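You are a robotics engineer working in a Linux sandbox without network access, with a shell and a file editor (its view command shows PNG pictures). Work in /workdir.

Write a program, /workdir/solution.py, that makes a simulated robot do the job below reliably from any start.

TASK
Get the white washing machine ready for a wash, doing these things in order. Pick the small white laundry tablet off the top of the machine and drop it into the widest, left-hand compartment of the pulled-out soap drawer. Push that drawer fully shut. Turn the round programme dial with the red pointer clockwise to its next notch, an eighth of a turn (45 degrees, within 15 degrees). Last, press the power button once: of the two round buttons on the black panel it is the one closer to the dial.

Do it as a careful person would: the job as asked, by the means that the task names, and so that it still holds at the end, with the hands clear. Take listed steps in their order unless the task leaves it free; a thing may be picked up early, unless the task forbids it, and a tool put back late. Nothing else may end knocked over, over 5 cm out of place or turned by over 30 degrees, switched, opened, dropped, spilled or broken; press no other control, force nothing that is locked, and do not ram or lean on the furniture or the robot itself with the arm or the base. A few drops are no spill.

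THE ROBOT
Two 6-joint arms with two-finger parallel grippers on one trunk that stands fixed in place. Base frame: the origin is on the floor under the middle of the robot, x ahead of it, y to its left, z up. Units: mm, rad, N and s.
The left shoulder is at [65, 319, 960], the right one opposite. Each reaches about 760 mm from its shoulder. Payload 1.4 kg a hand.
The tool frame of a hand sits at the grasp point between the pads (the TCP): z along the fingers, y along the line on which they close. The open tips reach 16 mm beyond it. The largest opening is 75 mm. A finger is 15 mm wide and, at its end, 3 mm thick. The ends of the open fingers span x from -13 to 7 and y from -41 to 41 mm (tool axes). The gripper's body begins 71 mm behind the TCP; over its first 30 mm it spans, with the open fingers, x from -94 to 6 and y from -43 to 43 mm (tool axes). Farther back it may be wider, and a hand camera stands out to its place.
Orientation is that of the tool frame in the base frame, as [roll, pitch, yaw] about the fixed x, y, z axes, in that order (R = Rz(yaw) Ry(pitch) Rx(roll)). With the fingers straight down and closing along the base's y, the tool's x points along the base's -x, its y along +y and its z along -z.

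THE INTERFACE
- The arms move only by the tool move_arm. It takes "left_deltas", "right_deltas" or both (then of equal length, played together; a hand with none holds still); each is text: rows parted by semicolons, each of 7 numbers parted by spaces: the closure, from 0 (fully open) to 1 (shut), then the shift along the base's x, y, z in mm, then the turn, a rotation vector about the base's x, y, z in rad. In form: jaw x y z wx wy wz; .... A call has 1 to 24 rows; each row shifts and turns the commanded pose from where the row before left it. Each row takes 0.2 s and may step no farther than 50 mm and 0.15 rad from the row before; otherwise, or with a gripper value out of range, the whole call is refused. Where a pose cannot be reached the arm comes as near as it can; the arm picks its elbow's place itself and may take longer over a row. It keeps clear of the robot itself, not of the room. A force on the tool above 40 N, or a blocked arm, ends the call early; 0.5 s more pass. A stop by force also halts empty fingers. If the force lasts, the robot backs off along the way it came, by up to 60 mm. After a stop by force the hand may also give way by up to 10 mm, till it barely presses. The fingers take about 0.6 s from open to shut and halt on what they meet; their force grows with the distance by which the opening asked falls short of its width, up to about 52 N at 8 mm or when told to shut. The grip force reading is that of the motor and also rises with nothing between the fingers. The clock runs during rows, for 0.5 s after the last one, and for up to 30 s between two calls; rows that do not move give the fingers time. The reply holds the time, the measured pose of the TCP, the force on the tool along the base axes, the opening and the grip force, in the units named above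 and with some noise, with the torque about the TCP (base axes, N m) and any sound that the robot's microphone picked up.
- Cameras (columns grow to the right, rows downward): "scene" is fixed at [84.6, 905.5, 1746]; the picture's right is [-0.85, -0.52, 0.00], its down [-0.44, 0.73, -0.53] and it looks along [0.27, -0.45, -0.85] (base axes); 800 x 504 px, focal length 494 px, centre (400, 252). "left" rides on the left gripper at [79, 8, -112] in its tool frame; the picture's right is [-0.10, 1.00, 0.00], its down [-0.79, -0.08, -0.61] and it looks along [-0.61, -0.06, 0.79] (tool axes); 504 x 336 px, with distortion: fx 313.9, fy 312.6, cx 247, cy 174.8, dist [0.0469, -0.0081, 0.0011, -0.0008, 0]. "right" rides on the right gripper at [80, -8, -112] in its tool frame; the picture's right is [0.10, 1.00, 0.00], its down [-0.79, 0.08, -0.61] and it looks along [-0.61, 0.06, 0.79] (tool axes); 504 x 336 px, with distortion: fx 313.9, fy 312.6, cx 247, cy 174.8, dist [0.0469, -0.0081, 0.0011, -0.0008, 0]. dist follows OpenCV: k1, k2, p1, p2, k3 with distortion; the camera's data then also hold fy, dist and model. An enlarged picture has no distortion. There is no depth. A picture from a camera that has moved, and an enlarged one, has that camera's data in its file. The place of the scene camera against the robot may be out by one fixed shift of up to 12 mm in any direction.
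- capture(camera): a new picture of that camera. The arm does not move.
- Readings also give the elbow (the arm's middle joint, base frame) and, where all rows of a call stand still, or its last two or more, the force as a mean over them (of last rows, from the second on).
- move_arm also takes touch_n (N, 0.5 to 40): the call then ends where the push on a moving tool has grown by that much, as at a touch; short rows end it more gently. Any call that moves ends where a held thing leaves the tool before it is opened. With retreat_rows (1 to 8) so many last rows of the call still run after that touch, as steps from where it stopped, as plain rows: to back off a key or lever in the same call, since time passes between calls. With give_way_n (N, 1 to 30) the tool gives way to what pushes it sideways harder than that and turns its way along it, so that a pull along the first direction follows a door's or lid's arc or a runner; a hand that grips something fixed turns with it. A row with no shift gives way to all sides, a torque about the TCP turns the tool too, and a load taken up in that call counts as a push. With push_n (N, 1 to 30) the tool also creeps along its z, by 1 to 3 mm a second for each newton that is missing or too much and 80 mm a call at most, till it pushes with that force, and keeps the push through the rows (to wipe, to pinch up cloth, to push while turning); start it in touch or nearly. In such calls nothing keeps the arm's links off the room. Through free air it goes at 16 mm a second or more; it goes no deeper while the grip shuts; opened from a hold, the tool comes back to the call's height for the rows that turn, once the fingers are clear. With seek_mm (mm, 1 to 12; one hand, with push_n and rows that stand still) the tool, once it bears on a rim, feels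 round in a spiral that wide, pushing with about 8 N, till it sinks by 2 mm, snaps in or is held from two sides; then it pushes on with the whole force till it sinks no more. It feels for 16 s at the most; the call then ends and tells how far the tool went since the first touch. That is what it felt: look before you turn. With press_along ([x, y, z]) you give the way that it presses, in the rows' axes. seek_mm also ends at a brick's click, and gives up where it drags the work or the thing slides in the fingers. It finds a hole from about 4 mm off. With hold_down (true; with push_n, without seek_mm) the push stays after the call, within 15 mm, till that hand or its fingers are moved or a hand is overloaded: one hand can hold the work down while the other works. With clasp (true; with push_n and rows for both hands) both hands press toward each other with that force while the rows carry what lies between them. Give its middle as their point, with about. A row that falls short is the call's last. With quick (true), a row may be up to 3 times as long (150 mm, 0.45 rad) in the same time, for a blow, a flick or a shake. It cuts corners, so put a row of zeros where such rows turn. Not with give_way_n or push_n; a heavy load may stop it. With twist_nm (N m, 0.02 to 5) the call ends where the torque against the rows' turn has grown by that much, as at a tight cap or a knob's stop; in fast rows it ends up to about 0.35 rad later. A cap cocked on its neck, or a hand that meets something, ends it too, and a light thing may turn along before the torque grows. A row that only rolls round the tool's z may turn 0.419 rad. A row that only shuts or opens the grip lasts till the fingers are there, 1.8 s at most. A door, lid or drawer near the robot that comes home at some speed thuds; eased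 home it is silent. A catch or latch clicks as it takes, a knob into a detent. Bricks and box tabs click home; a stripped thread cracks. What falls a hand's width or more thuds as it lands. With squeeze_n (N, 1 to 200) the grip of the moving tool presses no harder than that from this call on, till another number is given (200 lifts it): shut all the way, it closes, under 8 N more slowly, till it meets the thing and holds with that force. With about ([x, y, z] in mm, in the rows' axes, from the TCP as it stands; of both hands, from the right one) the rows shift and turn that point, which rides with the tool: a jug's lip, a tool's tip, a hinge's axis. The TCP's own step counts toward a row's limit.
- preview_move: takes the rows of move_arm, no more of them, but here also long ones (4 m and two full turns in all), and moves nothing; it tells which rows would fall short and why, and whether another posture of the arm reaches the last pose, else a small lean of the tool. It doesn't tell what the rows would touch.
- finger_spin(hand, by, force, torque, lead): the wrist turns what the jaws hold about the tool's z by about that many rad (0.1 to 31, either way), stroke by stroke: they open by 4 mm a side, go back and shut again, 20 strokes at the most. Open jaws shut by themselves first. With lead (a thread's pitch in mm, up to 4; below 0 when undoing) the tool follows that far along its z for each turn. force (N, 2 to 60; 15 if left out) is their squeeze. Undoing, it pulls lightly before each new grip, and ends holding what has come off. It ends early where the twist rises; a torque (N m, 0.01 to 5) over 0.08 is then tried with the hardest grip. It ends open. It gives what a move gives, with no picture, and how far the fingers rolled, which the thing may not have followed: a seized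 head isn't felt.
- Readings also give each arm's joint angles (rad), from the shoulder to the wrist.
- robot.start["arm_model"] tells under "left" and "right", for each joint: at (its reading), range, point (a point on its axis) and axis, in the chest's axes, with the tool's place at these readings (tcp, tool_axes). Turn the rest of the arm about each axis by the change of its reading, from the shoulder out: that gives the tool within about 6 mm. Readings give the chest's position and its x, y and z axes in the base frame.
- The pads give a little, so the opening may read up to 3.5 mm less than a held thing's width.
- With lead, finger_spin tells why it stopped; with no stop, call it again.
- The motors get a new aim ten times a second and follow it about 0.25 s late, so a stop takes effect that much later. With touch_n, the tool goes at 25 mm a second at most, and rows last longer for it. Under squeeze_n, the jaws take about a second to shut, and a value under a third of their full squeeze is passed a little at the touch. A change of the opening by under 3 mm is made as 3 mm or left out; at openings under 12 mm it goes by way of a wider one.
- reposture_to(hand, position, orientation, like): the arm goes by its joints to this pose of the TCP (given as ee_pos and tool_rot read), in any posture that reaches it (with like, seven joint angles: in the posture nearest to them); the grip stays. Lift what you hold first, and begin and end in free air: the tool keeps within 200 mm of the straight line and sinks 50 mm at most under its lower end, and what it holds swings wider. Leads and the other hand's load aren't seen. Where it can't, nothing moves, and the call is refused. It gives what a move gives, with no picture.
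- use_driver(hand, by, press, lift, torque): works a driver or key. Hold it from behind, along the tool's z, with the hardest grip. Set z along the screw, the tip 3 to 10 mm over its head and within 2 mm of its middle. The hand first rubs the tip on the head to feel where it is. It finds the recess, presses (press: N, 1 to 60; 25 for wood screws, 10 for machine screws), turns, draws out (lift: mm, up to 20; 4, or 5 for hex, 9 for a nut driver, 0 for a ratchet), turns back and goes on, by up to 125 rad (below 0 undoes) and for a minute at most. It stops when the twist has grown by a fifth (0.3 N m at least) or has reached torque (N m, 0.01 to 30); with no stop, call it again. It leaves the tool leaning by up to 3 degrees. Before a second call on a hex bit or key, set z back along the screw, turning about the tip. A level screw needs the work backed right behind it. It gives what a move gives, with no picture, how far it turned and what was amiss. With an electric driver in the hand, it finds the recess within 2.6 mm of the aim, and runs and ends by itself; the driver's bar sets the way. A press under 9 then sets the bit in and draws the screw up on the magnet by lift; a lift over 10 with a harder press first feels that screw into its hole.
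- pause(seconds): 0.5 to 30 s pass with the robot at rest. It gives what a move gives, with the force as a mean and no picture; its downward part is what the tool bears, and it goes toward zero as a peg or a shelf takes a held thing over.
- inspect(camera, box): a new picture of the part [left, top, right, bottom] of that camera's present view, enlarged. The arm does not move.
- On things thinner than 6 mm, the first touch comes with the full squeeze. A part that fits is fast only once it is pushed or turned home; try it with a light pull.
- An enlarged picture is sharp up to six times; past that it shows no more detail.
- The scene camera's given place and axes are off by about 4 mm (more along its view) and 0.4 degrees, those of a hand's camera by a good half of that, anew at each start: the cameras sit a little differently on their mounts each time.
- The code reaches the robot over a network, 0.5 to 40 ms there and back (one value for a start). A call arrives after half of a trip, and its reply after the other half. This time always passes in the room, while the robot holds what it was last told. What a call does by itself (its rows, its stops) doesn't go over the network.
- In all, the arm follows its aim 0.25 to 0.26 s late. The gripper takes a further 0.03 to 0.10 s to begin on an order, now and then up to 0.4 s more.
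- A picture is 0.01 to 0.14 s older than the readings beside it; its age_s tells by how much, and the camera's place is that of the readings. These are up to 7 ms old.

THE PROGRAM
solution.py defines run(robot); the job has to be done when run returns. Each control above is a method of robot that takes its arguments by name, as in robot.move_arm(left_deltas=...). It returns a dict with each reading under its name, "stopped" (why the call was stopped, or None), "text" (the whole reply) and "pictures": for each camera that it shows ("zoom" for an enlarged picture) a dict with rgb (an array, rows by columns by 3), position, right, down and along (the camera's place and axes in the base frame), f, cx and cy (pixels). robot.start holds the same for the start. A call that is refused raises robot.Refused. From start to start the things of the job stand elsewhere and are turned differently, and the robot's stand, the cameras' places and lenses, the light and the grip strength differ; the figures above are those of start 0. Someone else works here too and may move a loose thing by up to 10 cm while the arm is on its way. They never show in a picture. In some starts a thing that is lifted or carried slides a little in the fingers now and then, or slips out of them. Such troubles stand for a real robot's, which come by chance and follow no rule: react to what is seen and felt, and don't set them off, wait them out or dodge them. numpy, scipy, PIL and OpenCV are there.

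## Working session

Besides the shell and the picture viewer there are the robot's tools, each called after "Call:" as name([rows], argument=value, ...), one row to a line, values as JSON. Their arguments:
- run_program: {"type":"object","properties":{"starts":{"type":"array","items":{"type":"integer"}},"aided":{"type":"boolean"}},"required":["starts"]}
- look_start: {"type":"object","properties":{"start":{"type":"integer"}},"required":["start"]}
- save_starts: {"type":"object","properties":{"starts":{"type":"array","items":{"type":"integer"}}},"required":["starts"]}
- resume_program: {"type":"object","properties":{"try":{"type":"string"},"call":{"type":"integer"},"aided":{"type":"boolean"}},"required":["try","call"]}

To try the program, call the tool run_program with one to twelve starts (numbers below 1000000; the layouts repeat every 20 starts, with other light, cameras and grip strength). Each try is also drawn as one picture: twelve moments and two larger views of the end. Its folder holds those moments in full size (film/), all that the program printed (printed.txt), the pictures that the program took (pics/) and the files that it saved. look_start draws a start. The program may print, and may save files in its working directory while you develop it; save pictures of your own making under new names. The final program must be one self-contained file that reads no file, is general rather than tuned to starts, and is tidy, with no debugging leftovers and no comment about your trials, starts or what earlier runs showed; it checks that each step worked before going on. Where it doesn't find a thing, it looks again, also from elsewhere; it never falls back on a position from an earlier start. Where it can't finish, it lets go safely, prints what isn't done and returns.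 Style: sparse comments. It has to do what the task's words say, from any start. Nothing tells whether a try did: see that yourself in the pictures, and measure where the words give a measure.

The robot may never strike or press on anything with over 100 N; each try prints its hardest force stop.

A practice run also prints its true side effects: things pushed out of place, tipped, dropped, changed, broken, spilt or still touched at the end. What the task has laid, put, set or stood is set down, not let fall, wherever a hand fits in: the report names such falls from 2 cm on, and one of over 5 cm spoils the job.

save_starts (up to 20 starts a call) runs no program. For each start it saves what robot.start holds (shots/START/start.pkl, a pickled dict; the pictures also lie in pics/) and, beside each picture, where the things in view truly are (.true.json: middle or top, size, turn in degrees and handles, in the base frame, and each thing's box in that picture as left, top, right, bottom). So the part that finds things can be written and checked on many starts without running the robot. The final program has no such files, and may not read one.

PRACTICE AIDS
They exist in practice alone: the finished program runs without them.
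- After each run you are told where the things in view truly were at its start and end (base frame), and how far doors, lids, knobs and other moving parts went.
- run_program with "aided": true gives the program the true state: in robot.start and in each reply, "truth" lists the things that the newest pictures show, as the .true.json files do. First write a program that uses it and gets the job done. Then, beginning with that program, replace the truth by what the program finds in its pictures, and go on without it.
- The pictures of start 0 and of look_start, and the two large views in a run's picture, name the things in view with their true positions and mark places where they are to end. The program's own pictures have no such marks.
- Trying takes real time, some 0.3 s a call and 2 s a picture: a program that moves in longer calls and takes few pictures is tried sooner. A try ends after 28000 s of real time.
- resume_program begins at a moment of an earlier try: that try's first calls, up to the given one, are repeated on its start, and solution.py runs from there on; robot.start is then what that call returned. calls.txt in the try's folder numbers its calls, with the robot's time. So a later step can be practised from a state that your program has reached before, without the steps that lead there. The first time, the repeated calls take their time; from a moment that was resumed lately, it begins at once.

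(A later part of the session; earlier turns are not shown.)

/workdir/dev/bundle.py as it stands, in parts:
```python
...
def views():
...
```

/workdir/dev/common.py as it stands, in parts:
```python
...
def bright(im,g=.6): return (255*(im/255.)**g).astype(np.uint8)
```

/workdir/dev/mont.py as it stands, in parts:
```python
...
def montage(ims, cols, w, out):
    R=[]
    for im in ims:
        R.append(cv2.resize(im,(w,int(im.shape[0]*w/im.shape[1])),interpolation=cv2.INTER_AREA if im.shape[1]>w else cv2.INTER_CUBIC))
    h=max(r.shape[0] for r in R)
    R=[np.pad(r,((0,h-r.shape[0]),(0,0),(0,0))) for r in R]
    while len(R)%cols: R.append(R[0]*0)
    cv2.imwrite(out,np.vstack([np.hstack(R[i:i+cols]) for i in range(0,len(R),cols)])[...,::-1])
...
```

```bash
cd /workdir; ls; ls dev runs; cat dev/kin.py dev/motion.py
```

```text
dev
pics
runs
shots
solution.py
start0
dev:
P.json
X.pkl
bundle.py
bundle2.py
common.py
find.py
kin.py
mont.py
motion.py
probe1.py
probe2.py
probe3.py
probe4.py
probelib.py
t1.py
t2.py
t3.py
t4.py
t5.py
t6.py
tri.py
vision.py

runs:
002_start8
003_start20
003_start22
003_start26
003_start30
003_start34
003_start36
004_start15
005_start19
005_start3
005_start4
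import copy
import time

import cv2
import numpy as np
from scipy import ndimage
from scipy.optimize import least_squares
from scipy.spatial.transform import Rotation

UP = np.array([0.0, 0.0, 1.0])


def turn(v):
    return Rotation.from_rotvec(np.asarray(v, float)).as_matrix()


def rotvec(R):
    return Rotation.from_matrix(R).as_rotvec()


def pose(R=None, p=(0, 0, 0)):
    T = np.eye(4)
    if R is not None:
        T[:3, :3] = R
    T[:3, 3] = p
    return T


def inverse(T):
    return pose(T[:3, :3].T, -T[:3, :3].T @ T[:3, 3])


def apply(T, pts):
    return np.asarray(pts, float) @ T[:3, :3].T + T[:3, 3]


def shifted(T, d):
    return pose(T[:3, :3], T[:3, 3] + d)


def aim(yaw, tilt, roll=0.0):
    """Tool axes for fingers heading along yaw, tilted up from straight down, then rolled (degrees)."""
    down = np.diag([-1.0, 1.0, -1.0])
    y, t, r = np.radians([yaw, tilt, roll])
    return turn([0, 0, y]) @ turn([0, -t, 0]) @ down @ turn([0, 0, r])


class Kinematics:
    """Closed-form model of one arm; the angles are yaw, three pitches, the wrist's swing and its roll."""

    def __init__(self, model, chest):
        use = [0, 1, 3, 4, 5, 6]
        P = np.array(model["point"])[use] + chest
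        A = np.array(model["axis"])[use]
        at = np.array(model["at"])[use]
        tool = np.array(model["tool_axes"]).T
        tcp = np.array(model["tcp"]) + chest
        wrist = P[5] + A[5] * ((P[4] - P[5]) @ A[5])
        self.base = np.array([P[0, 0], P[0, 1], P[1, 2]])
        self.r0 = np.linalg.norm(P[1] - self.base)
        self.upper, self.fore = np.linalg.norm(P[2] - P[1]), np.linalg.norm(P[3] - P[2])
        self.neck = np.linalg.norm(wrist - P[3])
        self.hand = tool.T @ (tcp - wrist)
        self.bend = 0.0
        here = self.solve(pose(tool, tcp))[0]
        sign = np.sign([A[0, 2], 1, 1, 1, A[4] @ np.cross(A[3], wrist - P[3]) * -1, A[5] @ tool[:, 2]])
        self.sign, self.zero = sign, here - sign * at
        ends = np.array(model["range"])[use] * sign[:, None] + self.zero[:, None]
        self.low, self.high = ends.min(1), ends.max(1)

    def solve(self, T):
        """Angles for a tool pose, and the mm of reach left over."""
        R = T[:3, :3]
        w = T[:3, 3] - R @ self.hand - self.base
        yaw = np.arctan2(w[1], w[0])
        c, s = np.cos(yaw), np.sin(yaw)
        L = np.array([[c, s, 0], [-s, c, 0], [0, 0, 1]]) @ R
        swing = np.arcsin(np.clip(L[1, 2], -1, 1))
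        pitch = np.arctan2(L[0, 2], L[2, 2])
        pitch += 2 * np.pi * (pitch < -np.pi / 2)
        roll = np.arctan2(L[1, 0], L[1, 1])
        r = np.hypot(w[0], w[1]) - self.r0 - self.neck * np.sin(pitch)
        h = w[2] - self.neck * np.cos(pitch)
        d = np.hypot(r, h)
        elbow = np.arccos(np.clip((d * d - self.upper ** 2 - self.fore ** 2) / (2 * self.upper * self.fore), -1, 1))
        shoulder = np.arctan2(r, h) - np.arctan2(self.fore * np.sin(elbow), self.upper + self.fore * np.cos(elbow))
        return np.array([yaw, shoulder, elbow, pitch - shoulder - elbow, swing, roll]), self.upper + self.fore - d

    def chain(self, q):
        """The tool pose and the places of shoulder, elbow and the two wrist joints."""
        out = np.array([np.cos(q[0]), np.sin(q[0]), 0.0])
        pts = [self.base + self.r0 * out]
        for length, a in zip((self.upper, self.fore, self.neck), np.cumsum(q[1:4])):
            pts.append(pts[-1] + length * (np.sin(a) * out + np.cos(a) * UP))
        R = turn([0, 0, q[0]]) @ turn([0, q[1:4].sum(), 0]) @ turn([-q[4], 0, 0]) @ turn([0, 0, q[5]])
        return pose(R, pts[-1] + R @ self.hand), np.array(pts)

    def slack(self, q):
        return np.minimum(q - self.low, self.high - q).min()


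# Machine frame: origin on the floor under the dial's foot, x into the machine, y to the left, z up.
TOP = 850.0
DIAL = np.array([-22.0, 0.0, 776.0])
BUTTON = np.array([-4.2, -155.0, 760.0])
DRAWER_OUT = 190.0
TABLET = (36.0, 26.0, 16.0)
BODY = ((-2, -305, 0), (502, 295, TOP))
FIXED = [BODY,
         ((5, -270, TOP), (345, -10, 868)), ((50, -10, TOP), (290, 35, 868)), ((95, 35, TOP), (250, 68, 868)),  # board
         ((300, -300, TOP), (500, 200, 920)),
         ((-24, -28, 748), (0, 28, 804)),  # dial
         ((-105, -280, 150), (0, 250, 680)),  # door
         ((-190, -1500, 0), (600, -435, 830)),  # furniture to the right and left
         ((-50, -1500, 0), (600, -500, 1500)),
         ((-1300, 375, 0), (-470, 1200, 2000)),
         ((-545, 315, 700), (-480, 380, 1500))]
STAND = [((-60, -420, 830), (180, 420, 885)), ((-70, -70, 0), (70, 70, 830)), ((-35, -35, 885), (35, 35, 1900))]


def drawer_boxes(out):
    """Walls, floor, front plate and lip of the drawer when it stands out by so many mm."""
    boxes = [((25, 94, 738), (200, 183.5, 814)), ((25, 265, 738), (200, 268.5, 814)), ((25, 94, 735), (200, 268, 741)),
             ((-2, 78, 730), (25, 290, 822)), ((-28, 125, 750), (0, 246, 767))]
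    return [(np.subtract(lo, (out, 0, 0)), np.subtract(hi, (out, 0, 0))) for lo, hi in boxes]


def box_distance(pts, boxes):
    lo, hi = np.array(boxes, float).transpose(1, 0, 2)
    d = np.maximum(lo - pts[:, None], pts[:, None] - hi)
    return (np.linalg.norm(np.maximum(d, 0), axis=2) + np.minimum(d.max(2), 0)).min(1)


def hand_balls(opening, side):
    """Balls (x, y, z, radius; tool frame) that cover the hand. The first eight are the fingers' ends."""
    w, cam = opening / 2, 8 if side == "left" else -8
    balls = [(x, s * (w + y), z, r) for x, y, z, r in ((4, 2, 13, 3), (-6, 2, 13, 3), (2, 4, -5, 4), (-14, 4, -5, 4))
             for s in (-1, 1)]
    balls += [(x, s * (w + y), z, r) for s in (-1, 1) for x, y, z, r in
              ((0, 8, -28, 7), (-30, 10, -25, 10), (-3, 12, -55, 10), (-45, 22, -58, 14), (-84, 12, -58, 12))]
    balls += [(x, y, -85, 18) for x in (-12, -45, -78) for y in (-36, 0, 36)]
    balls += [(-44, 0, -125, 34), (25, cam, -122, 8), (55, cam, -122, 8), (85, cam, -120, 17)]
    return np.array(balls, float)


class Room:
    """How far an arm keeps from the machine, its neighbours, the stand and the other arm."""

    def __init__(self, machine):
        self.machine, self.out, self.arms = machine, 190.0, []

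    def gap(self, arm, q, opening, tips=True):
        balls = arm.balls(q, opening)[0 if tips else 8:]
        pts, radii = balls[:, :3], balls[:, 3]
        near = np.minimum(box_distance(apply(inverse(self.machine), pts), FIXED + drawer_boxes(self.out)),
                          box_distance(pts, STAND))
        for other in self.arms:
            keep = other.parked if other is not arm else other.foot
            near = np.minimum(near, (np.linalg.norm(pts[:, None] - keep[:, :3], axis=2) - keep[:, 3]).min(1))
        return (near - radii).min()

    def path(self, arm, start, goal, opening, margin=25.0):
        """Joint angles from start to goal that keep the margin, or what the two ends allow; None if there is no way."""
        ends = [self.gap(arm, q, opening) for q in (start, goal)]
        weight = np.array([500, 500, 400, 250, 200, 120])

        def free(a, b):
            n = int(np.linalg.norm((b - a) * weight) / 15) + 2
            for t in sorted(np.arange(1, n) / n, key=lambda t: abs(t - 0.5)):
                q = a + t * (b - a)
                need = min(margin, *(g - 2 + 0.15 * np.linalg.norm((q - e) * weight) for g, e in zip(ends, (start, goal))))
                if self.gap(arm, q, opening) < need:
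                    return False
            return True

        if free(start, goal):
            return [start, goal]
        rng = np.random.default_rng(0)
        trees = [[start]], [[goal]]
        for i in range(600):
            via = start + rng.random() * (goal - start) + rng.normal(0, 0.15 + i / 900, 6) * [0.6, 1, 1, 1, 0.6, 0.6]
            if arm.kin.slack(via) < 0.1 or via[2] < 0.2 or self.gap(arm, via, opening) < margin:
                continue
            links = []
            for tree in trees:
                nearest = min(tree, key=lambda way: np.linalg.norm((way[-1] - via) * weight))
                links.append(next((way for way in (tree[0], nearest) if free(way[-1], via)), None))
            if all(links):
                return links[0] + [via] + links[1][::-1]
            for tree, way in zip(trees, links):
                if way:
                    tree.append(way + [via])
        return None


class Arm:
    def __init__(self, robot, side, room):
        self.robot, self.side, self.room = robot, side, room
        self.kin = Kinematics(robot.start["arm_model"][side], np.array(robot.start["chest position"]))
        self.foot = np.array([[*self.kin.base, 45.0]])
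        self.take(robot.start)
        self.aimed, self.jaw = self.read, 0.0
        room.arms.append(self)

    def take(self, reply):
        self.reply = reply
        rot = Rotation.from_euler("xyz", reply[self.side + "_tool_rot"]).as_matrix()
        self.read = pose(rot, reply[self.side + "_ee_pos"])
        self.q = self.kin.solve(self.read)[0]
        self.width = reply[self.side + "_width"]
        self.force = np.array(reply.get(self.side + "_mean force", reply[self.side + "_contact_force"]))
        self.parked = self.balls(self.q, self.width)

    def balls(self, q, opening):
        T, (_, elbow, neck, wrist) = self.kin.chain(q)
        balls = hand_balls(opening, self.side)
        balls[:, :3] = apply(T, balls[:, :3])
        links = [[*(elbow + t * (neck - elbow)), 42] for t in (0, 0.25, 0.5, 0.75, 1)] + [[*wrist, 42]]
        return np.vstack([balls, links])

    def play(self, poses, rest=2, **options):
        """Send the commanded pose through these poses; returns why it was stopped, if it was."""
        rows = []
        for T in list(poses) + [poses[-1] if len(poses) else self.aimed] * rest:
            step = [*(T[:3, 3] - self.aimed[:3, 3]), *rotvec(T[:3, :3] @ self.aimed[:3, :3].T)]
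            rows.append(" ".join(f"{v:.5f}" for v in [self.jaw, *step]))
            self.aimed = T
        for i in range(0, len(rows), 24):
            self.take(self.robot.move_arm(**{self.side + "_deltas": "; ".join(rows[i:i + 24])}, **options))
            if self.reply["stopped"]:
                self.aimed = self.read
                return self.reply["stopped"]
        return None

    def by_joints(self, way, step=30.0, **options):
        poses = []
        for a, b in zip(way, way[1:]):
            fine = [self.kin.chain(a + t * (b - a))[0] for t in np.linspace(0, 1, 11)]
            n = int(10 * max(spread(A, B, step) for A, B in zip(fine, fine[1:]))) + 1
            poses += [self.kin.chain(a + (b - a) * (i + 1) / n)[0] for i in range(n)]
        return self.play(poses, **options)

    def travel(self, T):
        goal = self.kin.solve(T)[0]
        way = self.room.path(self, self.q, goal, 75 * (1 - self.jaw))
        if way is None:
            return "no way"
        return self.by_joints([self.kin.solve(self.aimed)[0]] + way[1:])


def spread(A, B, step):
    """Rows needed between two poses."""
    return max(np.linalg.norm(B[:3, 3] - A[:3, 3]) / step, np.linalg.norm(rotvec(B[:3, :3] @ A[:3, :3].T)) / 0.12)
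```

```bash
cd /workdir; cat dev/vision.py dev/find.py
```

```text
class View:
    """A picture with its camera, placed in the frame that `frame` maps into the base frame."""

    def __init__(self, picture, frame=np.eye(4)):
        self.rgb = np.ascontiguousarray(picture["rgb"])
        axes = np.array([picture["right"], picture["down"], picture["along"]], float).T
        self.camera = inverse(frame) @ pose(Rotation.from_matrix(axes).as_matrix(), picture["position"])
        self.f = np.array([picture["f"], picture.get("fy", picture["f"])], float)
        self.centre = np.array([picture["cx"], picture["cy"]]) - 0.5
        self.dist = picture.get("dist")
        self.size = np.array(self.rgb.shape[1::-1])
        self.light = np.log(self.rgb.astype(np.float32).mean(2) + 25)
        self.free = np.ones(self.rgb.shape[:2], np.uint8)

    def pixels(self, v):
        """Pixels of points given in the camera's axes."""
        xy = v[..., :2] / np.maximum(v[..., 2:], 1.0)
        if self.dist is not None:
            r2 = np.minimum((xy ** 2).sum(-1, keepdims=True), 2.0)
            xy = xy * (1 + self.dist[0] * r2 + self.dist[1] * r2 * r2)
        return xy * self.f + self.centre

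    def project(self, pts):
        return self.pixels(apply(inverse(self.camera), pts))

    def sample(self, image, uv):
        return ndimage.map_coordinates(image, [uv[..., 1], uv[..., 0]], order=1, mode="nearest")

    def shows(self, uv, border=3):
        inside = ((uv > border) & (uv < self.size - 1 - border)).all(-1)
        ij = np.clip(uv, 0, self.size - 1).astype(int)
        return inside & (self.free[ij[..., 1], ij[..., 0]] > 0)

    def hide_fingers(self, tool, width):
        """Mask the gripper; tool is the hand's pose in the view's frame."""
        mask = np.zeros_like(self.free)
        tip = [(5, 0, 17), (5, 2, 17), (-13, 0, 16), (4, 6, -5), (4, 0, -55), (-48, 0, -34), (-60, 0, -60)]
        root = [(4, 6, -5), (4, 0, -5), (2, 25, -45), (2, 26, -61), (-30, 26, -75), (-60, 0, -75), (4, 0, -60)]
        parts = [np.array(p) * (1, s, 1) + (0, s * width / 2, 0) for p in (tip, root) for s in (-1, 1)]
        parts.append([(x, y, z) for x, z in ((2, -56), (7, -90), (-60, -90)) for y in (-50, 50)])
        for part in parts:
            cv2.fillConvexPoly(mask, cv2.convexHull(self.project(apply(tool, part)).astype(np.int32)), 1)
        reach = 2 * int(self.f[0] / 40) + 1
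        self.free = 1 - cv2.dilate(mask, cv2.getStructuringElement(cv2.MORPH_ELLIPSE, (reach, reach)))


def line(a, b, kind=0, step=8.0):
    """Samples of an edge: place, direction, kind. Kind 0 is any step in brightness, 1 is brighter on the left
    (as seen going from a to b), 2 is a thin bright ridge."""
    a, b = np.array(a, float), np.array(b, float)
    length = np.linalg.norm(b - a)
    n = max(int(length / step), 2)
    return np.array([[*(a + (b - a) * (i + 0.5) / n), *((b - a) / length), kind] for i in range(n)])


def ring(centre, radius, kind=0, n=20):
    """Samples of a circle on the machine's front; kind 1 is brighter inside."""
    a = np.arange(n) * 2 * np.pi / n
    out = np.c_[0 * a, -np.cos(a), np.sin(a)]
    return np.c_[centre + radius * out, 0 * a, np.sin(a), np.cos(a), np.full(n, kind)]


def placed(T, edges):
    return np.c_[apply(T, edges[:, :3]), edges[:, 3:6] @ T[:3, :3].T, edges[:, 6]]


def unhidden(pts, eye, boxes):
    """Which points are not hidden from the eye by these boxes."""
    lo, hi = np.array(boxes, float).transpose(1, 0, 2)
    d = (eye - pts)[:, None] + 1e-6
    a, b = (lo - pts[:, None]) / d, (hi - pts[:, None]) / d
    enter, leave = np.minimum(a, b).max(2), np.maximum(a, b).min(2)
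    return ~((enter < leave) & (leave > 0) & (enter < 1)).any(1)


def moved(x, pivot):
    """The motion by x[:3] mm and x[3:] degrees about a pivot."""
    R = turn(np.radians(x[3:]))
    return pose(R, pivot - R @ pivot + x[:3])


class Matcher:
    """Finds the small motion of a model that lays its edges onto those of a view."""
    BINS = 16

    def __init__(self, view, faint=0.012):
        self.view, self.faint = view, faint
        light = cv2.GaussianBlur(view.light, (0, 0), 1.0)
        self.smooth = light
        gx, gy = cv2.Sobel(light, cv2.CV_32F, 1, 0) / 8, cv2.Sobel(light, cv2.CV_32F, 0, 1) / 8
        size = np.hypot(gx, gy) + 1e-9
        rows, cols = np.indices(size.shape, np.float32)
        beside = [cv2.remap(size, cols + s * gx / size, rows + s * gy / size, cv2.INTER_LINEAR) for s in (-1, 1)]
        self.strength = size ** 2 / (size ** 2 + faint ** 2) * (size >= np.maximum(*beside)) * view.free
        self.angle = np.arctan2(gy, gx)
        self.maps = {}

    def near(self, blur):
        """Per edge direction, how near each pixel is to such an edge: first with the sign of the step, then without."""
        if blur not in self.maps:
            shrink = max(int(blur / 1.5), 1)
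            k = np.arange(-int(2.5 * blur / shrink), int(2.5 * blur / shrink) + 1)
            bell = np.exp(-0.5 * (k * shrink / blur) ** 2).astype(np.float32)
            maps = []
            for b in range(self.BINS):
                off = (self.angle - b * 2 * np.pi / self.BINS + np.pi) % (2 * np.pi) - np.pi
                m = (self.strength * np.exp(-0.5 * (off / 0.25) ** 2)).astype(np.float32)
                m = cv2.resize(m, None, fx=1 / shrink, fy=1 / shrink, interpolation=cv2.INTER_AREA) * shrink
                maps.append(cv2.sepFilter2D(m, -1, bell, bell) / bell.sum())
            maps = np.array(maps)
            maps = np.minimum(np.concatenate([maps, maps + np.roll(maps, self.BINS // 2, 0)]), 1.0)
            self.maps[blur] = maps - 0.5 * np.tile(maps[:self.BINS].mean(0), (2 * self.BINS, 1, 1)), shrink
        return self.maps[blur]

    def normals(self, edges):
        uv = self.view.project(edges[:, :3])
        t = self.view.project(edges[:, :3] + 0.5 * edges[:, 3:6]) - uv
        t /= np.linalg.norm(t, axis=1, keepdims=True) + 1e-9
        return uv, np.c_[t[:, 1], -t[:, 0]]

    def scores(self, edges, motions, pivot, blur):
        """Mean match of the edges under each motion."""
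        maps, shrink = self.near(blur)
        n = self.normals(edges)[1]
        bins = np.round(np.arctan2(n[:, 1], n[:, 0]) / (2 * np.pi) * self.BINS).astype(int) % self.BINS
        bins += self.BINS * (edges[:, 6] != 1)
        R = Rotation.from_rotvec(np.radians(motions[:, 3:])).as_matrix()
        C = inverse(self.view.camera)
        v = (edges[:, :3] - pivot) @ (C[:3, :3] @ R).transpose(0, 2, 1) + apply(C, pivot + motions[:, :3])[:, None]
        uv = self.view.pixels(v.astype(np.float32))
        ij = np.clip((uv + 0.5) / shrink, 0, np.array(maps.shape[:0:-1]) - 1).astype(int)
        return np.where(self.view.shows(uv, 0), maps[bins, ij[..., 1], ij[..., 0]], 0.2).mean(1)

    def search(self, edges, pivot, sigma, blurs, seed):
        """A likely motion, found by drawing many and narrowing down on the best."""
        rng = np.random.default_rng(seed)
        edges = edges[::len(edges) // 120 + 1]
        x = rng.normal(0, 1, (2000, 6))
        for i, blur in enumerate(blurs):
            for _ in range(4):
                worth = self.scores(edges, x * sigma, pivot, blur) - 0.003 * (x ** 2).sum(1)
                best = x[np.argsort(-worth)[:40]]
                steps = best[rng.integers(40, size=400)] - best[rng.integers(40, size=400)]
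                steps = steps * rng.uniform(0, 0.8, (400, 1)) + rng.normal(0, 0.12 * 0.6 ** i, (400, 6))
                x = np.vstack([best, np.tile(best, (10, 1)) + steps])
        return best[0] * sigma

    def offsets(self, edges, reach):
        """For each sample: its pixel and normal, the way along the normal to the picture's edge, and that edge's worth."""
        uv, n = self.normals(edges)
        s = np.arange(-reach - 2, reach + 2.01, 0.5)
        t = np.c_[-n[:, 1], n[:, 0]]
        across = np.mean([self.view.sample(self.smooth, (uv + k * t)[:, None] + s[:, None] * n[:, None])
                          for k in (-1.5, 0, 1.5)], 0)
        slope = (across[:, 5:-3] - across[:, 3:-5])
        ridge = (across[:, 4:-4] - np.maximum(across[:, :-8], across[:, 8:]))
        kind = edges[:, 6:7]
        response = np.where(kind == 0, abs(slope), np.where(kind == 1, slope, ridge)).clip(0)
        s = s[4:-4]
        peak = response == ndimage.maximum_filter1d(response, 5, axis=1)
        peak[:, [0, -1]] = False
        worth = peak * response / (response + self.faint) * np.exp(-0.5 * (s / reach) ** 2)
        j, i = np.clip(worth.argmax(1), 1, len(s) - 2), np.arange(len(uv))
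        a, b, c = response[i, j - 1], response[i, j], response[i, j + 1]
        way = s[j] + 0.25 * np.clip((c - a) / np.maximum(2 * b - a - c, 1e-6), -2, 2)
        return uv, n, way, (worth.max(1) > 0) * b ** 2 / (b ** 2 + self.faint ** 2) * self.view.shows(uv)

    def refine(self, edges, pivot, sigma, x, reaches=(5, 4, 3, 3), slop=1.0):
        """Returns the motion, the share of the edges in view that it matches, and how many those are."""
        def at(x):
            return placed(moved(x, pivot), edges)

        for reach in reaches:
            uv, n, way, worth = self.offsets(at(x), reach * slop)
            J = np.array([((self.view.project(at(x + d * 0.05)[:, :3]) - uv) * n).sum(1) / 0.05 for d in np.eye(6)]).T
            dx = np.zeros(6)
            for _ in range(5):
                w = worth / (1 + ((way - J @ dx) / (0.35 * reach * slop)) ** 2) ** 2 / (2.5 * slop) ** 2
                dx = np.linalg.solve(J.T @ (J * w[:, None]) + np.diag(1 / sigma ** 2), J.T @ (w * way) - x / sigma ** 2)
            x = x + dx
        uv, n, way, worth = self.offsets(at(x), 3 * slop)
        good = worth * np.exp(-0.5 * (way / (1.3 * slop)) ** 2)
        return x, good.sum() / max(self.view.shows(uv).sum(), 1), good.sum()

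    def fit(self, edges, pivot, sigma, blurs=(14, 8, 5, 3), slop=1.5):
        sigma = np.array(sigma, float)
        starts = [np.zeros(6)] + [self.search(edges, pivot, sigma, blurs[seed % 2:], seed) for seed in range(6)]
        found = [self.refine(edges, pivot, sigma, x, slop=slop) for x in starts]
        return max(found, key=lambda f: f[2] / len(edges) - 0.003 * ((f[0] / sigma) ** 2).sum())


def machine_edges():
    edges = [line((-1, -295, 847), (-1, 285, 847), 0, 12), line((1, 90, 829), (1, 280, 829), 0, 10),
             line((10, 294, 847), (490, 294, 847), 0, 15), line((10, -305, 847), (490, -305, 847), 0, 15),
             line((502, -295, 847), (502, 285, 847), 0, 20),
             line((-1, -280, 820.5), (-1, 60, 820.5), 0, 12), line((-1, -100, 727), (-1, 60, 727), 0, 10),
             line((-1, 73.5, 735), (-1, 73.5, 812)),
             line((-1.5, -106.3, 732), (-1.5, -106.3, 810), 1, 4), line((-1.5, -109, 814.6), (-1.5, -262, 814.6), 1, 7),
             line((-1.5, -255, 727.3), (-1.5, -109, 727.3), 1, 7), line((-1.5, -279.6, 808), (-1.5, -279.6, 785), 1, 5),
             ring(DIAL, 20.3), ring(DIAL + (2, 0, 0), 24), ring(BUTTON, 8.6, 1, 24), ring(BUTTON - (0, 105, 0), 8.6, 1, 12)]
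    return np.vstack(edges)


def drawer_edges(out):
    edges = [line((-1.6, 85, 821), (-1.6, 283, 821), 0, 10), line((18.7, 85, 821), (18.7, 283, 821), 0, 10),
             line((-1.6, 85, 733), (-1.6, 283, 733), 0, 15), line((-27.5, 130, 767), (-27.5, 240, 767), 0, 10)]
    edges += [line((0.4, y, 738), (0.4, y, 815)) for y in (79.3, 289.2)]
    edges += [line((-23, y, 767), (-4, y, 767), 0, 6) for y in (125, 245.3)]
    edges += [line((32, y, 814), (198, y, 814), 2) for y in (96, 138, 182, 266.7)]
    edges = np.vstack(edges) - (out, 0, 0, 0, 0, 0, 0)
    return edges[edges[:, 0] < 0.5]


def in_sight(edges, view, out, border=25):
    """The edges that the machine and its drawer do not hide, in the picture or just outside it."""
    slid = [((4, 82, 736), (16, 286, 818)), ((20, 95.5, 738), (190, 96.5, 810)), ((20, 266, 738), (190, 267, 810)),
            ((-25, 128, 755), (0, 242, 763))]
    boxes = [((4, -301, 0), (497, 290, 844)), ((-19, -16, 760), (0, 16, 792))]
    boxes += [(np.subtract(lo, (out, 0, 0)), np.subtract(hi, (out, 0, 0))) for lo, hi in slid]
    uv, depth = view.project(edges[:, :3]), apply(inverse(view.camera), edges[:, :3])[:, 2]
    near = ((uv > -border) & (uv < view.size + border)).all(1) & (depth > 40)
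    return edges[near & unhidden(edges[:, :3], view.camera[:3, 3], boxes)]


def machine_guesses(view, count=10, cell=6.0):
    """Poses at which the level edges of the top and the drawer show in the picture, seen as from above."""
    xs, ys = np.meshgrid(np.arange(-800, 1900, cell / 2), np.arange(-1700, 1800, cell / 2))
    model = np.vstack([machine_edges(), drawer_edges(DRAWER_OUT)])
    model = model[(model[:, 2] > 813) & (model[:, 5] == 0) & (model[:, 6] != 1)][::2]
    layers = []
    for z in (817.0, 847.0):
        flat, uv = copy.copy(view), view.project(np.dstack([xs, ys, 0 * xs + z]))
        flat.light, flat.free = view.sample(view.light, uv), view.shows(uv)
        layers.append(Matcher(flat).near(3)[0][Matcher.BINS:])
    pad, fits = int(600 / cell), []
    rows, cols = np.array(layers[0].shape[1:]) - 2 * pad
    headings = np.radians(np.arange(-100, 101, 2.0))
    for heading in headings:
        edges = placed(pose(turn([0, 0, heading])), model)
        bins = np.round(np.arctan2(edges[:, 3], -edges[:, 4]) / (2 * np.pi) * Matcher.BINS).astype(int)
        at = np.round(edges[:, :2] / cell).astype(int) + pad
        fits.append(sum(layers[int(z > 840)][b, i:i + rows, j:j + cols] for (j, i), z, b in zip(at, edges[:, 2], bins)))
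    fits = np.array(fits)
    peaks = np.argwhere(fits == ndimage.maximum_filter(fits, 5))
    peaks = peaks[np.argsort(-fits[tuple(peaks.T)])[:count]]
    return [pose(turn([0, 0, headings[h]]), (xs[0, 2 * (j + pad)], ys[2 * (i + pad), 0], 0)) for h, i, j in peaks]


def find_machine(picture):
    """The machine's pose in the base frame, how far its drawer stands out, and the share of edges matched."""
    view = View(picture)
    matcher, eye, best = Matcher(view), view.camera, (None, 0.0, 0.0)
    pivot = np.array([0, 150, 830.0])
    for machine in machine_guesses(view):
        for sigma in ((10, 10, 7, 0.3, 0.3, 2), (5, 5, 7, 0.3, 0.3, 1)):
            view.camera = inverse(machine) @ eye
            edges = in_sight(np.vstack([machine_edges(), drawer_edges(DRAWER_OUT)]), view, DRAWER_OUT)
            if len(edges) < 50:
                break
            x, share, count = matcher.fit(edges, pivot, sigma, (6, 3), 1.2)
            machine = machine @ moved(x * (1, 1, 0, 0, 0, 1), pivot)
            if share < 0.4:
                break
        else:
            best = max(best, (machine, share, count), key=lambda b: b[2])
        if best[1] > 0.7 and best[2] > 200:
            break
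    return best[:2]


def tablet_edges(place, eye, size=TABLET):
    """Outline and top edges of the tablet lying at a pose (its foot's middle), as seen from the eye."""
    a, b, h = size[0] / 2 - 0.7, size[1] / 2 - 0.7, size[2] - 0.7
    corners = np.array([(a, b, 0), (-a, b, 0), (-a, -b, 0), (a, -b, 0)])
    look = apply(inverse(place), eye)
    facing = [look[1] > b, look[0] < -a, look[1] < -b, look[0] > a]
    edges = []
    for i, (p, q) in enumerate(zip(corners, np.roll(corners, -1, 0))):
        p, q = p + 0.08 * (q - p), q + 0.08 * (p - q)
        if look[2] > h or facing[i]:
            edges.append(line(p + h * UP, q + h * UP, 0, 4 if facing[i] else 2.5))
        if facing[i]:
            edges.append(line(p + 0.7 * UP, q + 0.7 * UP, 0, 2.5))
        if facing[i] != facing[i - 1]:
            c = corners[i] - np.sign(corners[i]) * 0.5
            edges.append(line(c + 3 * UP, c + (h - 2) * UP, 0, 2))
    return placed(place, np.vstack(edges))


def find_tablet(view, lo, hi, floor=TOP, step=2.5, size=TABLET):
    """The best place for the tablet between two corners (x, y) on a level surface, and the share of its edges matched."""
    matcher, eye = Matcher(view, 0.008), view.camera[:3, 3]
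    xs, ys = np.meshgrid(np.arange(lo[0], hi[0], step), np.arange(lo[1], hi[1], step))
    spots = np.c_[xs.ravel(), ys.ravel(), np.full(xs.size, floor)]
    uv = view.project(spots + 8 * UP)
    busy = cv2.dilate(matcher.strength, np.ones((3, 3)))
    scale = view.f[0] / np.linalg.norm(spots.mean(0) - eye)
    busy = cv2.blur(busy, (int(45 * scale) + 1,) * 2)
    spots = spots[view.shows(uv) & (view.sample(busy, uv) > 0.02)]
    if not len(spots):
        return None, 0.0
    middle, found = spots.mean(0), []
    shifts = np.c_[spots - middle, np.zeros((len(spots), 3))]
    for yaw in np.radians(np.arange(0, 180, 10)):
        edges = tablet_edges(pose(turn([0, 0, yaw]), middle), eye, size)[::2]
        worth = matcher.scores(edges, shifts, middle, max(round(1.2 * scale), 2))
        found += [(worth[i], yaw, spots[i]) for i in np.argsort(-worth)[:3]]
    best = None, 0.0
    for _, yaw, spot in sorted(found, key=lambda f: -f[0])[:16]:
        place = pose(turn([0, 0, yaw]), spot)
        edges = tablet_edges(place, eye, size)
        x, _, count = matcher.refine(edges, spot, np.array([4, 4, 0.01, 0.01, 0.01, 8]), np.zeros(6), slop=max(0.8 * scale, 1))
        best = max(best, (moved(x, spot) @ place, count / len(edges)), key=lambda b: b[1])
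    return best
```

```bash
cd /workdir; cat dev/common.py dev/mont.py dev/probelib.py dev/probe4.py dev/t6.py; cat dev/bundle.py | head -80
```

```text
import pickle, json, sys, glob, os
from kin import *
np.set_printoptions(precision=2, suppress=True, linewidth=170)
def load(s): return pickle.load(open(f'/workdir/shots/{s}/start.pkl','rb'))
def truth(s):
    t=json.load(open(f'/workdir/shots/{s}/pics/000_scene.true.json'))['things']
    return {x['name'].replace('washing machine ',''):x for x in t}
def true_machine(s):
    d=truth(s)['program dial']; a=d['axis']
    return pose(turn([0,0,np.arctan2(a[1],a[0])]),[d['pivot'][0],d['pivot'][1],0])
from mont import montage
def proj(c,P):
    v=np.asarray(P,float)-c['position']; z=v@c['along']
    x,y=v@c['right']/z,v@c['down']/z
    if 'dist' in c:
        k=c['dist']; r=x*x+y*y; g=1+k[0]*r+k[1]*r*r
        x,y=x*g+2*k[2]*x*y+k[3]*(r+2*x*x),y*g+k[2]*(r+2*y*y)+2*k[3]*x*y
    return np.stack([x*c['f']+c['cx'],y*c.get('fy',c['f'])+c['cy']],-1)
def rect_top(c,M,z,xr,yr,s=2,grid=20):
    ys=np.arange(yr[1],yr[0],-1/s); xs=np.arange(xr[1],xr[0],-1/s)
    P=np.stack([*np.meshgrid(xs,ys,indexing='ij'),np.full((len(xs),len(ys)),z)],-1)
    u=proj(c,apply(M,P)).astype(np.float32)-.5
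    im=cv2.remap(c['rgb'],u[...,0],u[...,1],cv2.INTER_CUBIC)
    if grid:
        for x in range(-(-xr[0]//grid)*grid,xr[1],grid):
            for y in range(-(-yr[0]//grid)*grid,yr[1],grid):
                cv2.circle(im,(int((yr[1]-y)*s),int((xr[1]-x)*s)),2 if x%100 or y%100 else 4,(0,255,255) if x%100 or y%100 else (255,0,0),-1)
    return im
def runlog(d): return pickle.load(open(glob.glob(f'/workdir/runs/{d}')[-1]+'/log.pkl','rb'))
def tool(r,h='left'): return pose(Rotation.from_euler('xyz', r[h+'_tool_rot']).as_matrix(), r[h+'_ee_pos'])
def drawbox(im,c,T,lo,hi,col):
    import itertools
    C=np.array(list(itertools.product(*zip(lo,hi))),float); u=proj(c,apply(T,C))
    for i in range(8):
        for b in (1,2,4):
            if not i&b: cv2.line(im,tuple(map(int,u[i])),tuple(map(int,u[i|b])),col,1,cv2.LINE_AA)
def bright(im,g=.6): return (255*(im/255.)**g).astype(np.uint8)
import sys, numpy as np, cv2
def montage(ims, cols, w, out):
    R=[]
    for im in ims:
        R.append(cv2.resize(im,(w,int(im.shape[0]*w/im.shape[1])),interpolation=cv2.INTER_AREA if im.shape[1]>w else cv2.INTER_CUBIC))
    h=max(r.shape[0] for r in R)
    R=[np.pad(r,((0,h-r.shape[0]),(0,0),(0,0))) for r in R]
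    while len(R)%cols: R.append(R[0]*0)
    cv2.imwrite(out,np.vstack([np.hstack(R[i:i+cols]) for i in range(0,len(R),cols)])[...,::-1])
if __name__=='__main__':
    montage([cv2.imread(f)[...,::-1] for f in sys.argv[4:]],int(sys.argv[1]),int(sys.argv[2]),sys.argv[3])

import pickle
LOG=[]
def keep(tag, r):
    LOG.append((tag, r)); pickle.dump(LOG, open('log.pkl','wb'))

def machine(robot):
    t = {x['name'].replace('washing machine ',''):x for x in robot.start['truth']}
    d = t['program dial']; a = d['axis']
    return pose(turn([0,0,np.arctan2(a[1],a[0])]), [d['pivot'][0], d['pivot'][1], 0])
def zoom(robot, pts, tag='zoom'):
    c = robot.start['pictures']['scene']
    v = np.array(pts)-c['position']; u = np.c_[v@c['right'], v@c['down']]/(v@c['along'])[:,None]*c['f']+[c['cx'],c['cy']]
    lo=np.maximum(u.min(0)-25,0); hi=np.minimum(u.max(0)+25,[800,504])
    r = robot.inspect(camera='scene', box=[int(v) for v in (*lo,*hi)])
    keep(tag, r); return r
def best(room, arm, p, want_yaw, want_tilt, opening=75, gap=25):
    cands=[]
    for yaw in range(-90,91,10):
        for tilt in range(0,96,5):
            T=room.machine@pose(aim(yaw,tilt),p); q,left=arm.kin.solve(T)
            if left>8 and arm.kin.slack(q)>.12: cands.append((abs(yaw-want_yaw)+abs(tilt-want_tilt),yaw,tilt))
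    for c,yaw,tilt in sorted(cands):
        T=room.machine@pose(aim(yaw,tilt),p)
        if room.gap(arm,arm.kin.solve(T)[0],opening)>gap: return T,yaw,tilt
    return None,0,0
def run(robot):
    M = machine(robot); keep('start', robot.start)
    room=Room(M); arms=[Arm(robot,h,room) for h in('left','right')]
    t=apply(inverse(M),[x for x in robot.start['truth'] if 'tablet' in x['name']][0]['centre'])
    home={a.side:a.read for a in arms}
    last=None
    for p,yaw,tilt in [(t+[-70,0,90],0,20),(t+[-30,0,50],0,40),([-90,224,900],0,20),([-90,224,860],15,30),([-260,185,860],0,40),([-150,0,860],0,50),([-80,-20,790],0,80),([-130,-150,820],0,50),([-50,-155,760],0,80)]:
        arm=min(arms,key=lambda a:np.linalg.norm(a.kin.base-apply(M,np.array(p)*[0,1,1])))
        if last and last is not arm: last.travel(home[last.side])
        last=arm
        T,yaw,tilt=best(room,arm,p,yaw,tilt)
        if T is None: print('none',p); continue
        r=arm.travel(T)
        print(arm.side[0],np.round(p),yaw,tilt,r or '',np.round(np.degrees(arm.kin.solve(arm.aimed)[0]-arm.q),2),np.round(arm.read[:3,3]-T[:3,3],1))
        keep('view',dict(side=arm.side,read=arm.read,aimed=arm.aimed,q=arm.q,pic=robot.capture(camera=arm.side)['pictures'][arm.side],width=arm.width,force=arm.force))
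from bundle import *
exec(open('find.py').read())
V=views()[:34]; X=pickle.load(open('X.pkl','rb')); rng=np.random.default_rng(0); out=[]
for i,((s,v,piv,sig,r),x) in enumerate(zip(V,X)):
    m=Matcher(v); cam=inverse(moved(x,piv))@v.camera; tcp=apply(inverse(moved(x,piv)),piv); errs=[]
    for k in range(5):
        D=moved(rng.normal(0,1,6)*[9,9,7,3,3,3],tcp); v.camera=D@cam; p=apply(D,tcp)
        e=in_sight(np.vstack([machine_edges(),drawer_edges(190)]),v,190,40)
        y,share,n=m.fit(e,p,(10,10,8,3.5,3.5,3.5))
        errs.append(f'{np.linalg.norm(apply(inverse(moved(y,p)),p)-tcp):.0f}/{share*10:.0f}')
    out.append(f'{i}: '+' '.join(errs))
print(' | '.join(out))
print({(load(s)['pictures'][h]['f'],tuple(load(s)['pictures'][h]['dist']),load(s)['pictures'][h]['rgb'].shape) for s in range(40,80) for h in ('left','right')})
from common import *
exec(open('motion.py').read()); exec(open('vision.py').read())
P0=dict(xf=0,zl=832,yl=299,yr=-299,xb=499,zw=813,w0=94,w1=136,w2=180,w3=267,px0=-189,px1=-171,pz1=822,pz0=727,py0=77,py1=293,lx=-215,ly0=125,ly1=244,lz=765,
 cx=-3,cz1=818,cz0=728,cy1=68,by1=-105,bz1=812,bz0=730,by0=-275,bx=-3.5,dx=-22,dr=20,dR=24,db=27,ux=-5,ur=7.5,fz=741,zt=849,xt=1)
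if os.path.exists('P.json'): P0.update(json.load(open('P.json')))
def model(p):
    g=type('P',(),p); E={}
    E['front']=line((g.xt,-290,g.zt),(g.xt,290,g.zt),0,12)
    E['lidlow']=line((g.xf,90,g.zl),(g.xf,280,g.zl),1 if 0 else 0,10)
    E['left']=line((10,g.yl,g.zt),(490,g.yl,g.zt),0,15); E['right']=line((10,g.yr,g.zt),(490,g.yr,g.zt),0,15)
    E['back']=line((g.xb,-290,g.zt),(g.xb,290,g.zt),0,20)
    for i,w in enumerate((g.w0,g.w1,g.w2,g.w3)): E[f'w{i}']=line((-158,w,g.zw),(-2,w,g.zw),2,8)
    E['ptf']=line((g.px0,85,g.pz1),(g.px0,285,g.pz1),0,10); E['ptb']=line((g.px1,85,g.pz1),(g.px1,285,g.pz1),0,10)
    E['pb']=line((g.px0,85,g.pz0),(g.px0,285,g.pz0),0,10)
    E['ps0']=line((g.px0+2,g.py0,735),(g.px0+2,g.py0,815)); E['ps1']=line((g.px0+2,g.py1,735),(g.px0+2,g.py1,815))
    E['lip']=line((g.lx,130,g.lz),(g.lx,240,g.lz),0,10)
    E['lip0']=line((-212,g.ly0,g.lz),(-192,g.ly0,g.lz),0,6);E['lip1']=line((-212,g.ly1,g.lz),(-192,g.ly1,g.lz),0,6)
    E['ct']=line((g.cx,-280,g.cz1),(g.cx,60,g.cz1),0,12); E['cb']=line((g.cx,-100,g.cz0),(g.cx,60,g.cz0),0,10); E['cl']=line((g.cx,g.cy1,735),(g.cx,g.cy1,812))
    E['bl']=line((g.bx,g.by1,733),(g.bx,g.by1,809),1,5); E['bt']=line((g.bx,-108,g.bz1),(g.bx,-262,g.bz1),1,7); E['bb']=line((g.bx,-255,g.bz0),(g.bx,-108,g.bz0),1,7)
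    E['br']=line((g.bx,g.by0,805),(g.bx,g.by0,785),1,5)
    E['face']=ring(np.array([g.dx,0,776]),g.dr,0,20); E['rim']=ring(np.array([g.dx+2,0,776]),g.dR,0,20)
    E['pow']=ring(np.array([g.ux,-155,760]),g.ur,1,12); E['sta']=ring(np.array([g.ux,-260,760]),g.ur,1,12)
    names=sum([[k]*len(v) for k,v in E.items()],[])
    return np.vstack(list(E.values())),np.array(names)
OCC=[((4,-296,0),(495,296,846)),((-186,80,729),(-174,290,819)),((-170,93.5,738),(0,94.5,810)),((-170,266.5,738),(0,267.5,810)),((-170,94,738),(0,267,741)),((-19,-17,759),(0,17,793)),((-213,127,755),(-189,241,763)),((60,-210,850),(280,10,866))]
def views():
    out=[]
    for s in (3,4,19):
        M=true_machine(s)
        for t,r in runlog(f'005_start{s}'):
            if t=='view':
                v=View(r['pic'],M); T=inverse(M)@r['read']; v.hide_fingers(T,r['width']); out.append((s,v,T[:3,3],[6,6,6,3,3,3],r))
    L=runlog('002_start8'); M=true_machine(8)
    for h,m in zip([r for t,r in L if t=='hand'],[r for t,r in L if t=='move']):
        v=View(h['pictures']['zoom'],M); T=inverse(M)@tool(m); v.hide_fingers(T,75); out.append((8,v,T[:3,3],[6,6,6,3,3,3],None))
    for s in (20,22,26,30,34,36):
        v=View(runlog(f'003_start{s}')[1][1]['pictures']['zoom'],true_machine(s%20)); out.append((s,v,v.camera[:3,3],[8,8,8,.3,.3,.3],None))
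    for s in (0,2,8,10,13,14,15,17,18):
        v=View(load(s)['pictures']['scene'],true_machine(s)); out.append((s,v,v.camera[:3,3],[8,8,8,.3,.3,.3],None))
    return out
def draw(v,E,T,s=1.5,flip=False):
    im=cv2.resize(bright(v.rgb,.8),None,fx=s,fy=s); im[cv2.resize(v.free,im.shape[1::-1])==0]//=2
    for u in v.project(apply(T,E[:,:3])):
        if abs(u).max()<2000: cv2.circle(im,(int((u[0]+.5)*s),int((u[1]+.5)*s)),1,(0,255,0),-1)
    return im[::-1,::-1] if flip else im
def sel(v,E):
    uv=v.project(E[:,:3]); z=apply(inverse(v.camera),E[:,:3])[:,2]
    return unhidden(E[:,:3],v.camera[:3,3],OCC)&(z>40)&((uv>-25)&(uv<v.size+25)).all(1)
if __name__=='__main__':
    V=views(); E,names=model(P0); X=[]; Ms=[]
    for s,v,piv,sig,r in V:
        m=Matcher(v); k=sel(v,E); t=time.time()
        x,share,n=m.fit(E[k],piv,sig,slop=1.5); X.append(x); Ms.append(m)
        print(s,x,round(share,2),round(n),round(time.time()-t,1))
    pickle.dump(X,open('X.pkl','wb'))
    montage([draw(v,E[sel(v,E)],moved(x,piv),1,True) for (s,v,piv,sig,r),x in zip(V[:27],X)][2:],5,400,'/tmp/a.png')
```

```bash
cd /workdir/dev; cat > show.py <<'E'
from bundle import *
V=views()
print(len(V))
ims=[bright(v.rgb,.8)[::-1,::-1] for s,v,piv,sig,r in V[:27]]
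montage(ims[9:27],4,420,'/tmp/a.png')
E
python show.py; cat ../shots/0/pics/000_scene.true.json | head -c 2500
```

```text
49
{"time_s": 0.0, "things": [{"name": "laundry tablet", "centre": [296.0, 851.0, 858.0], "size": [36.0, 26.0, 16.0], "yaw": 60.0, "tilt": 0, "foot_top_z": [850.0, 866.0], "box": [298, 442, 324, 467]}, {"name": "washing machine soap drawer inside", "top": [214.0, 687.0, 741.0], "size": [80.0, 150.0], "yaw": -45.0}, {"name": "washing machine soap drawer", "centre": [229.0, 640.0, 770.0], "handles": [[151.0, 569.0, 751.0]], "moves": "slides", "axis": [-0.71, -0.71, 0.0], "now": 190.0, "shut_open": [0.0, 200.0], "box": [344, 320, 469, 447]}, {"name": "washing machine program dial", "centre": [426.0, 582.0, 776.0], "handles": [[425.0, 580.0, 776.0]], "moves": "turns", "axis": [0.71, 0.71, 0.0], "pivot": [433.0, 589.0, 776.0], "now": 0.0, "shut_open": [0.0, 315.0], "box": [337, 302, 350, 326]}, {"name": "washing machine power button", "centre": [541.0, 478.0, 760.0], "handles": [[540.0, 477.0, 760.0]], "moves": "slides", "axis": [0.71, 0.71, 0.0], "now": -0.0, "shut_open": [0.0, 2.0]}]}
```

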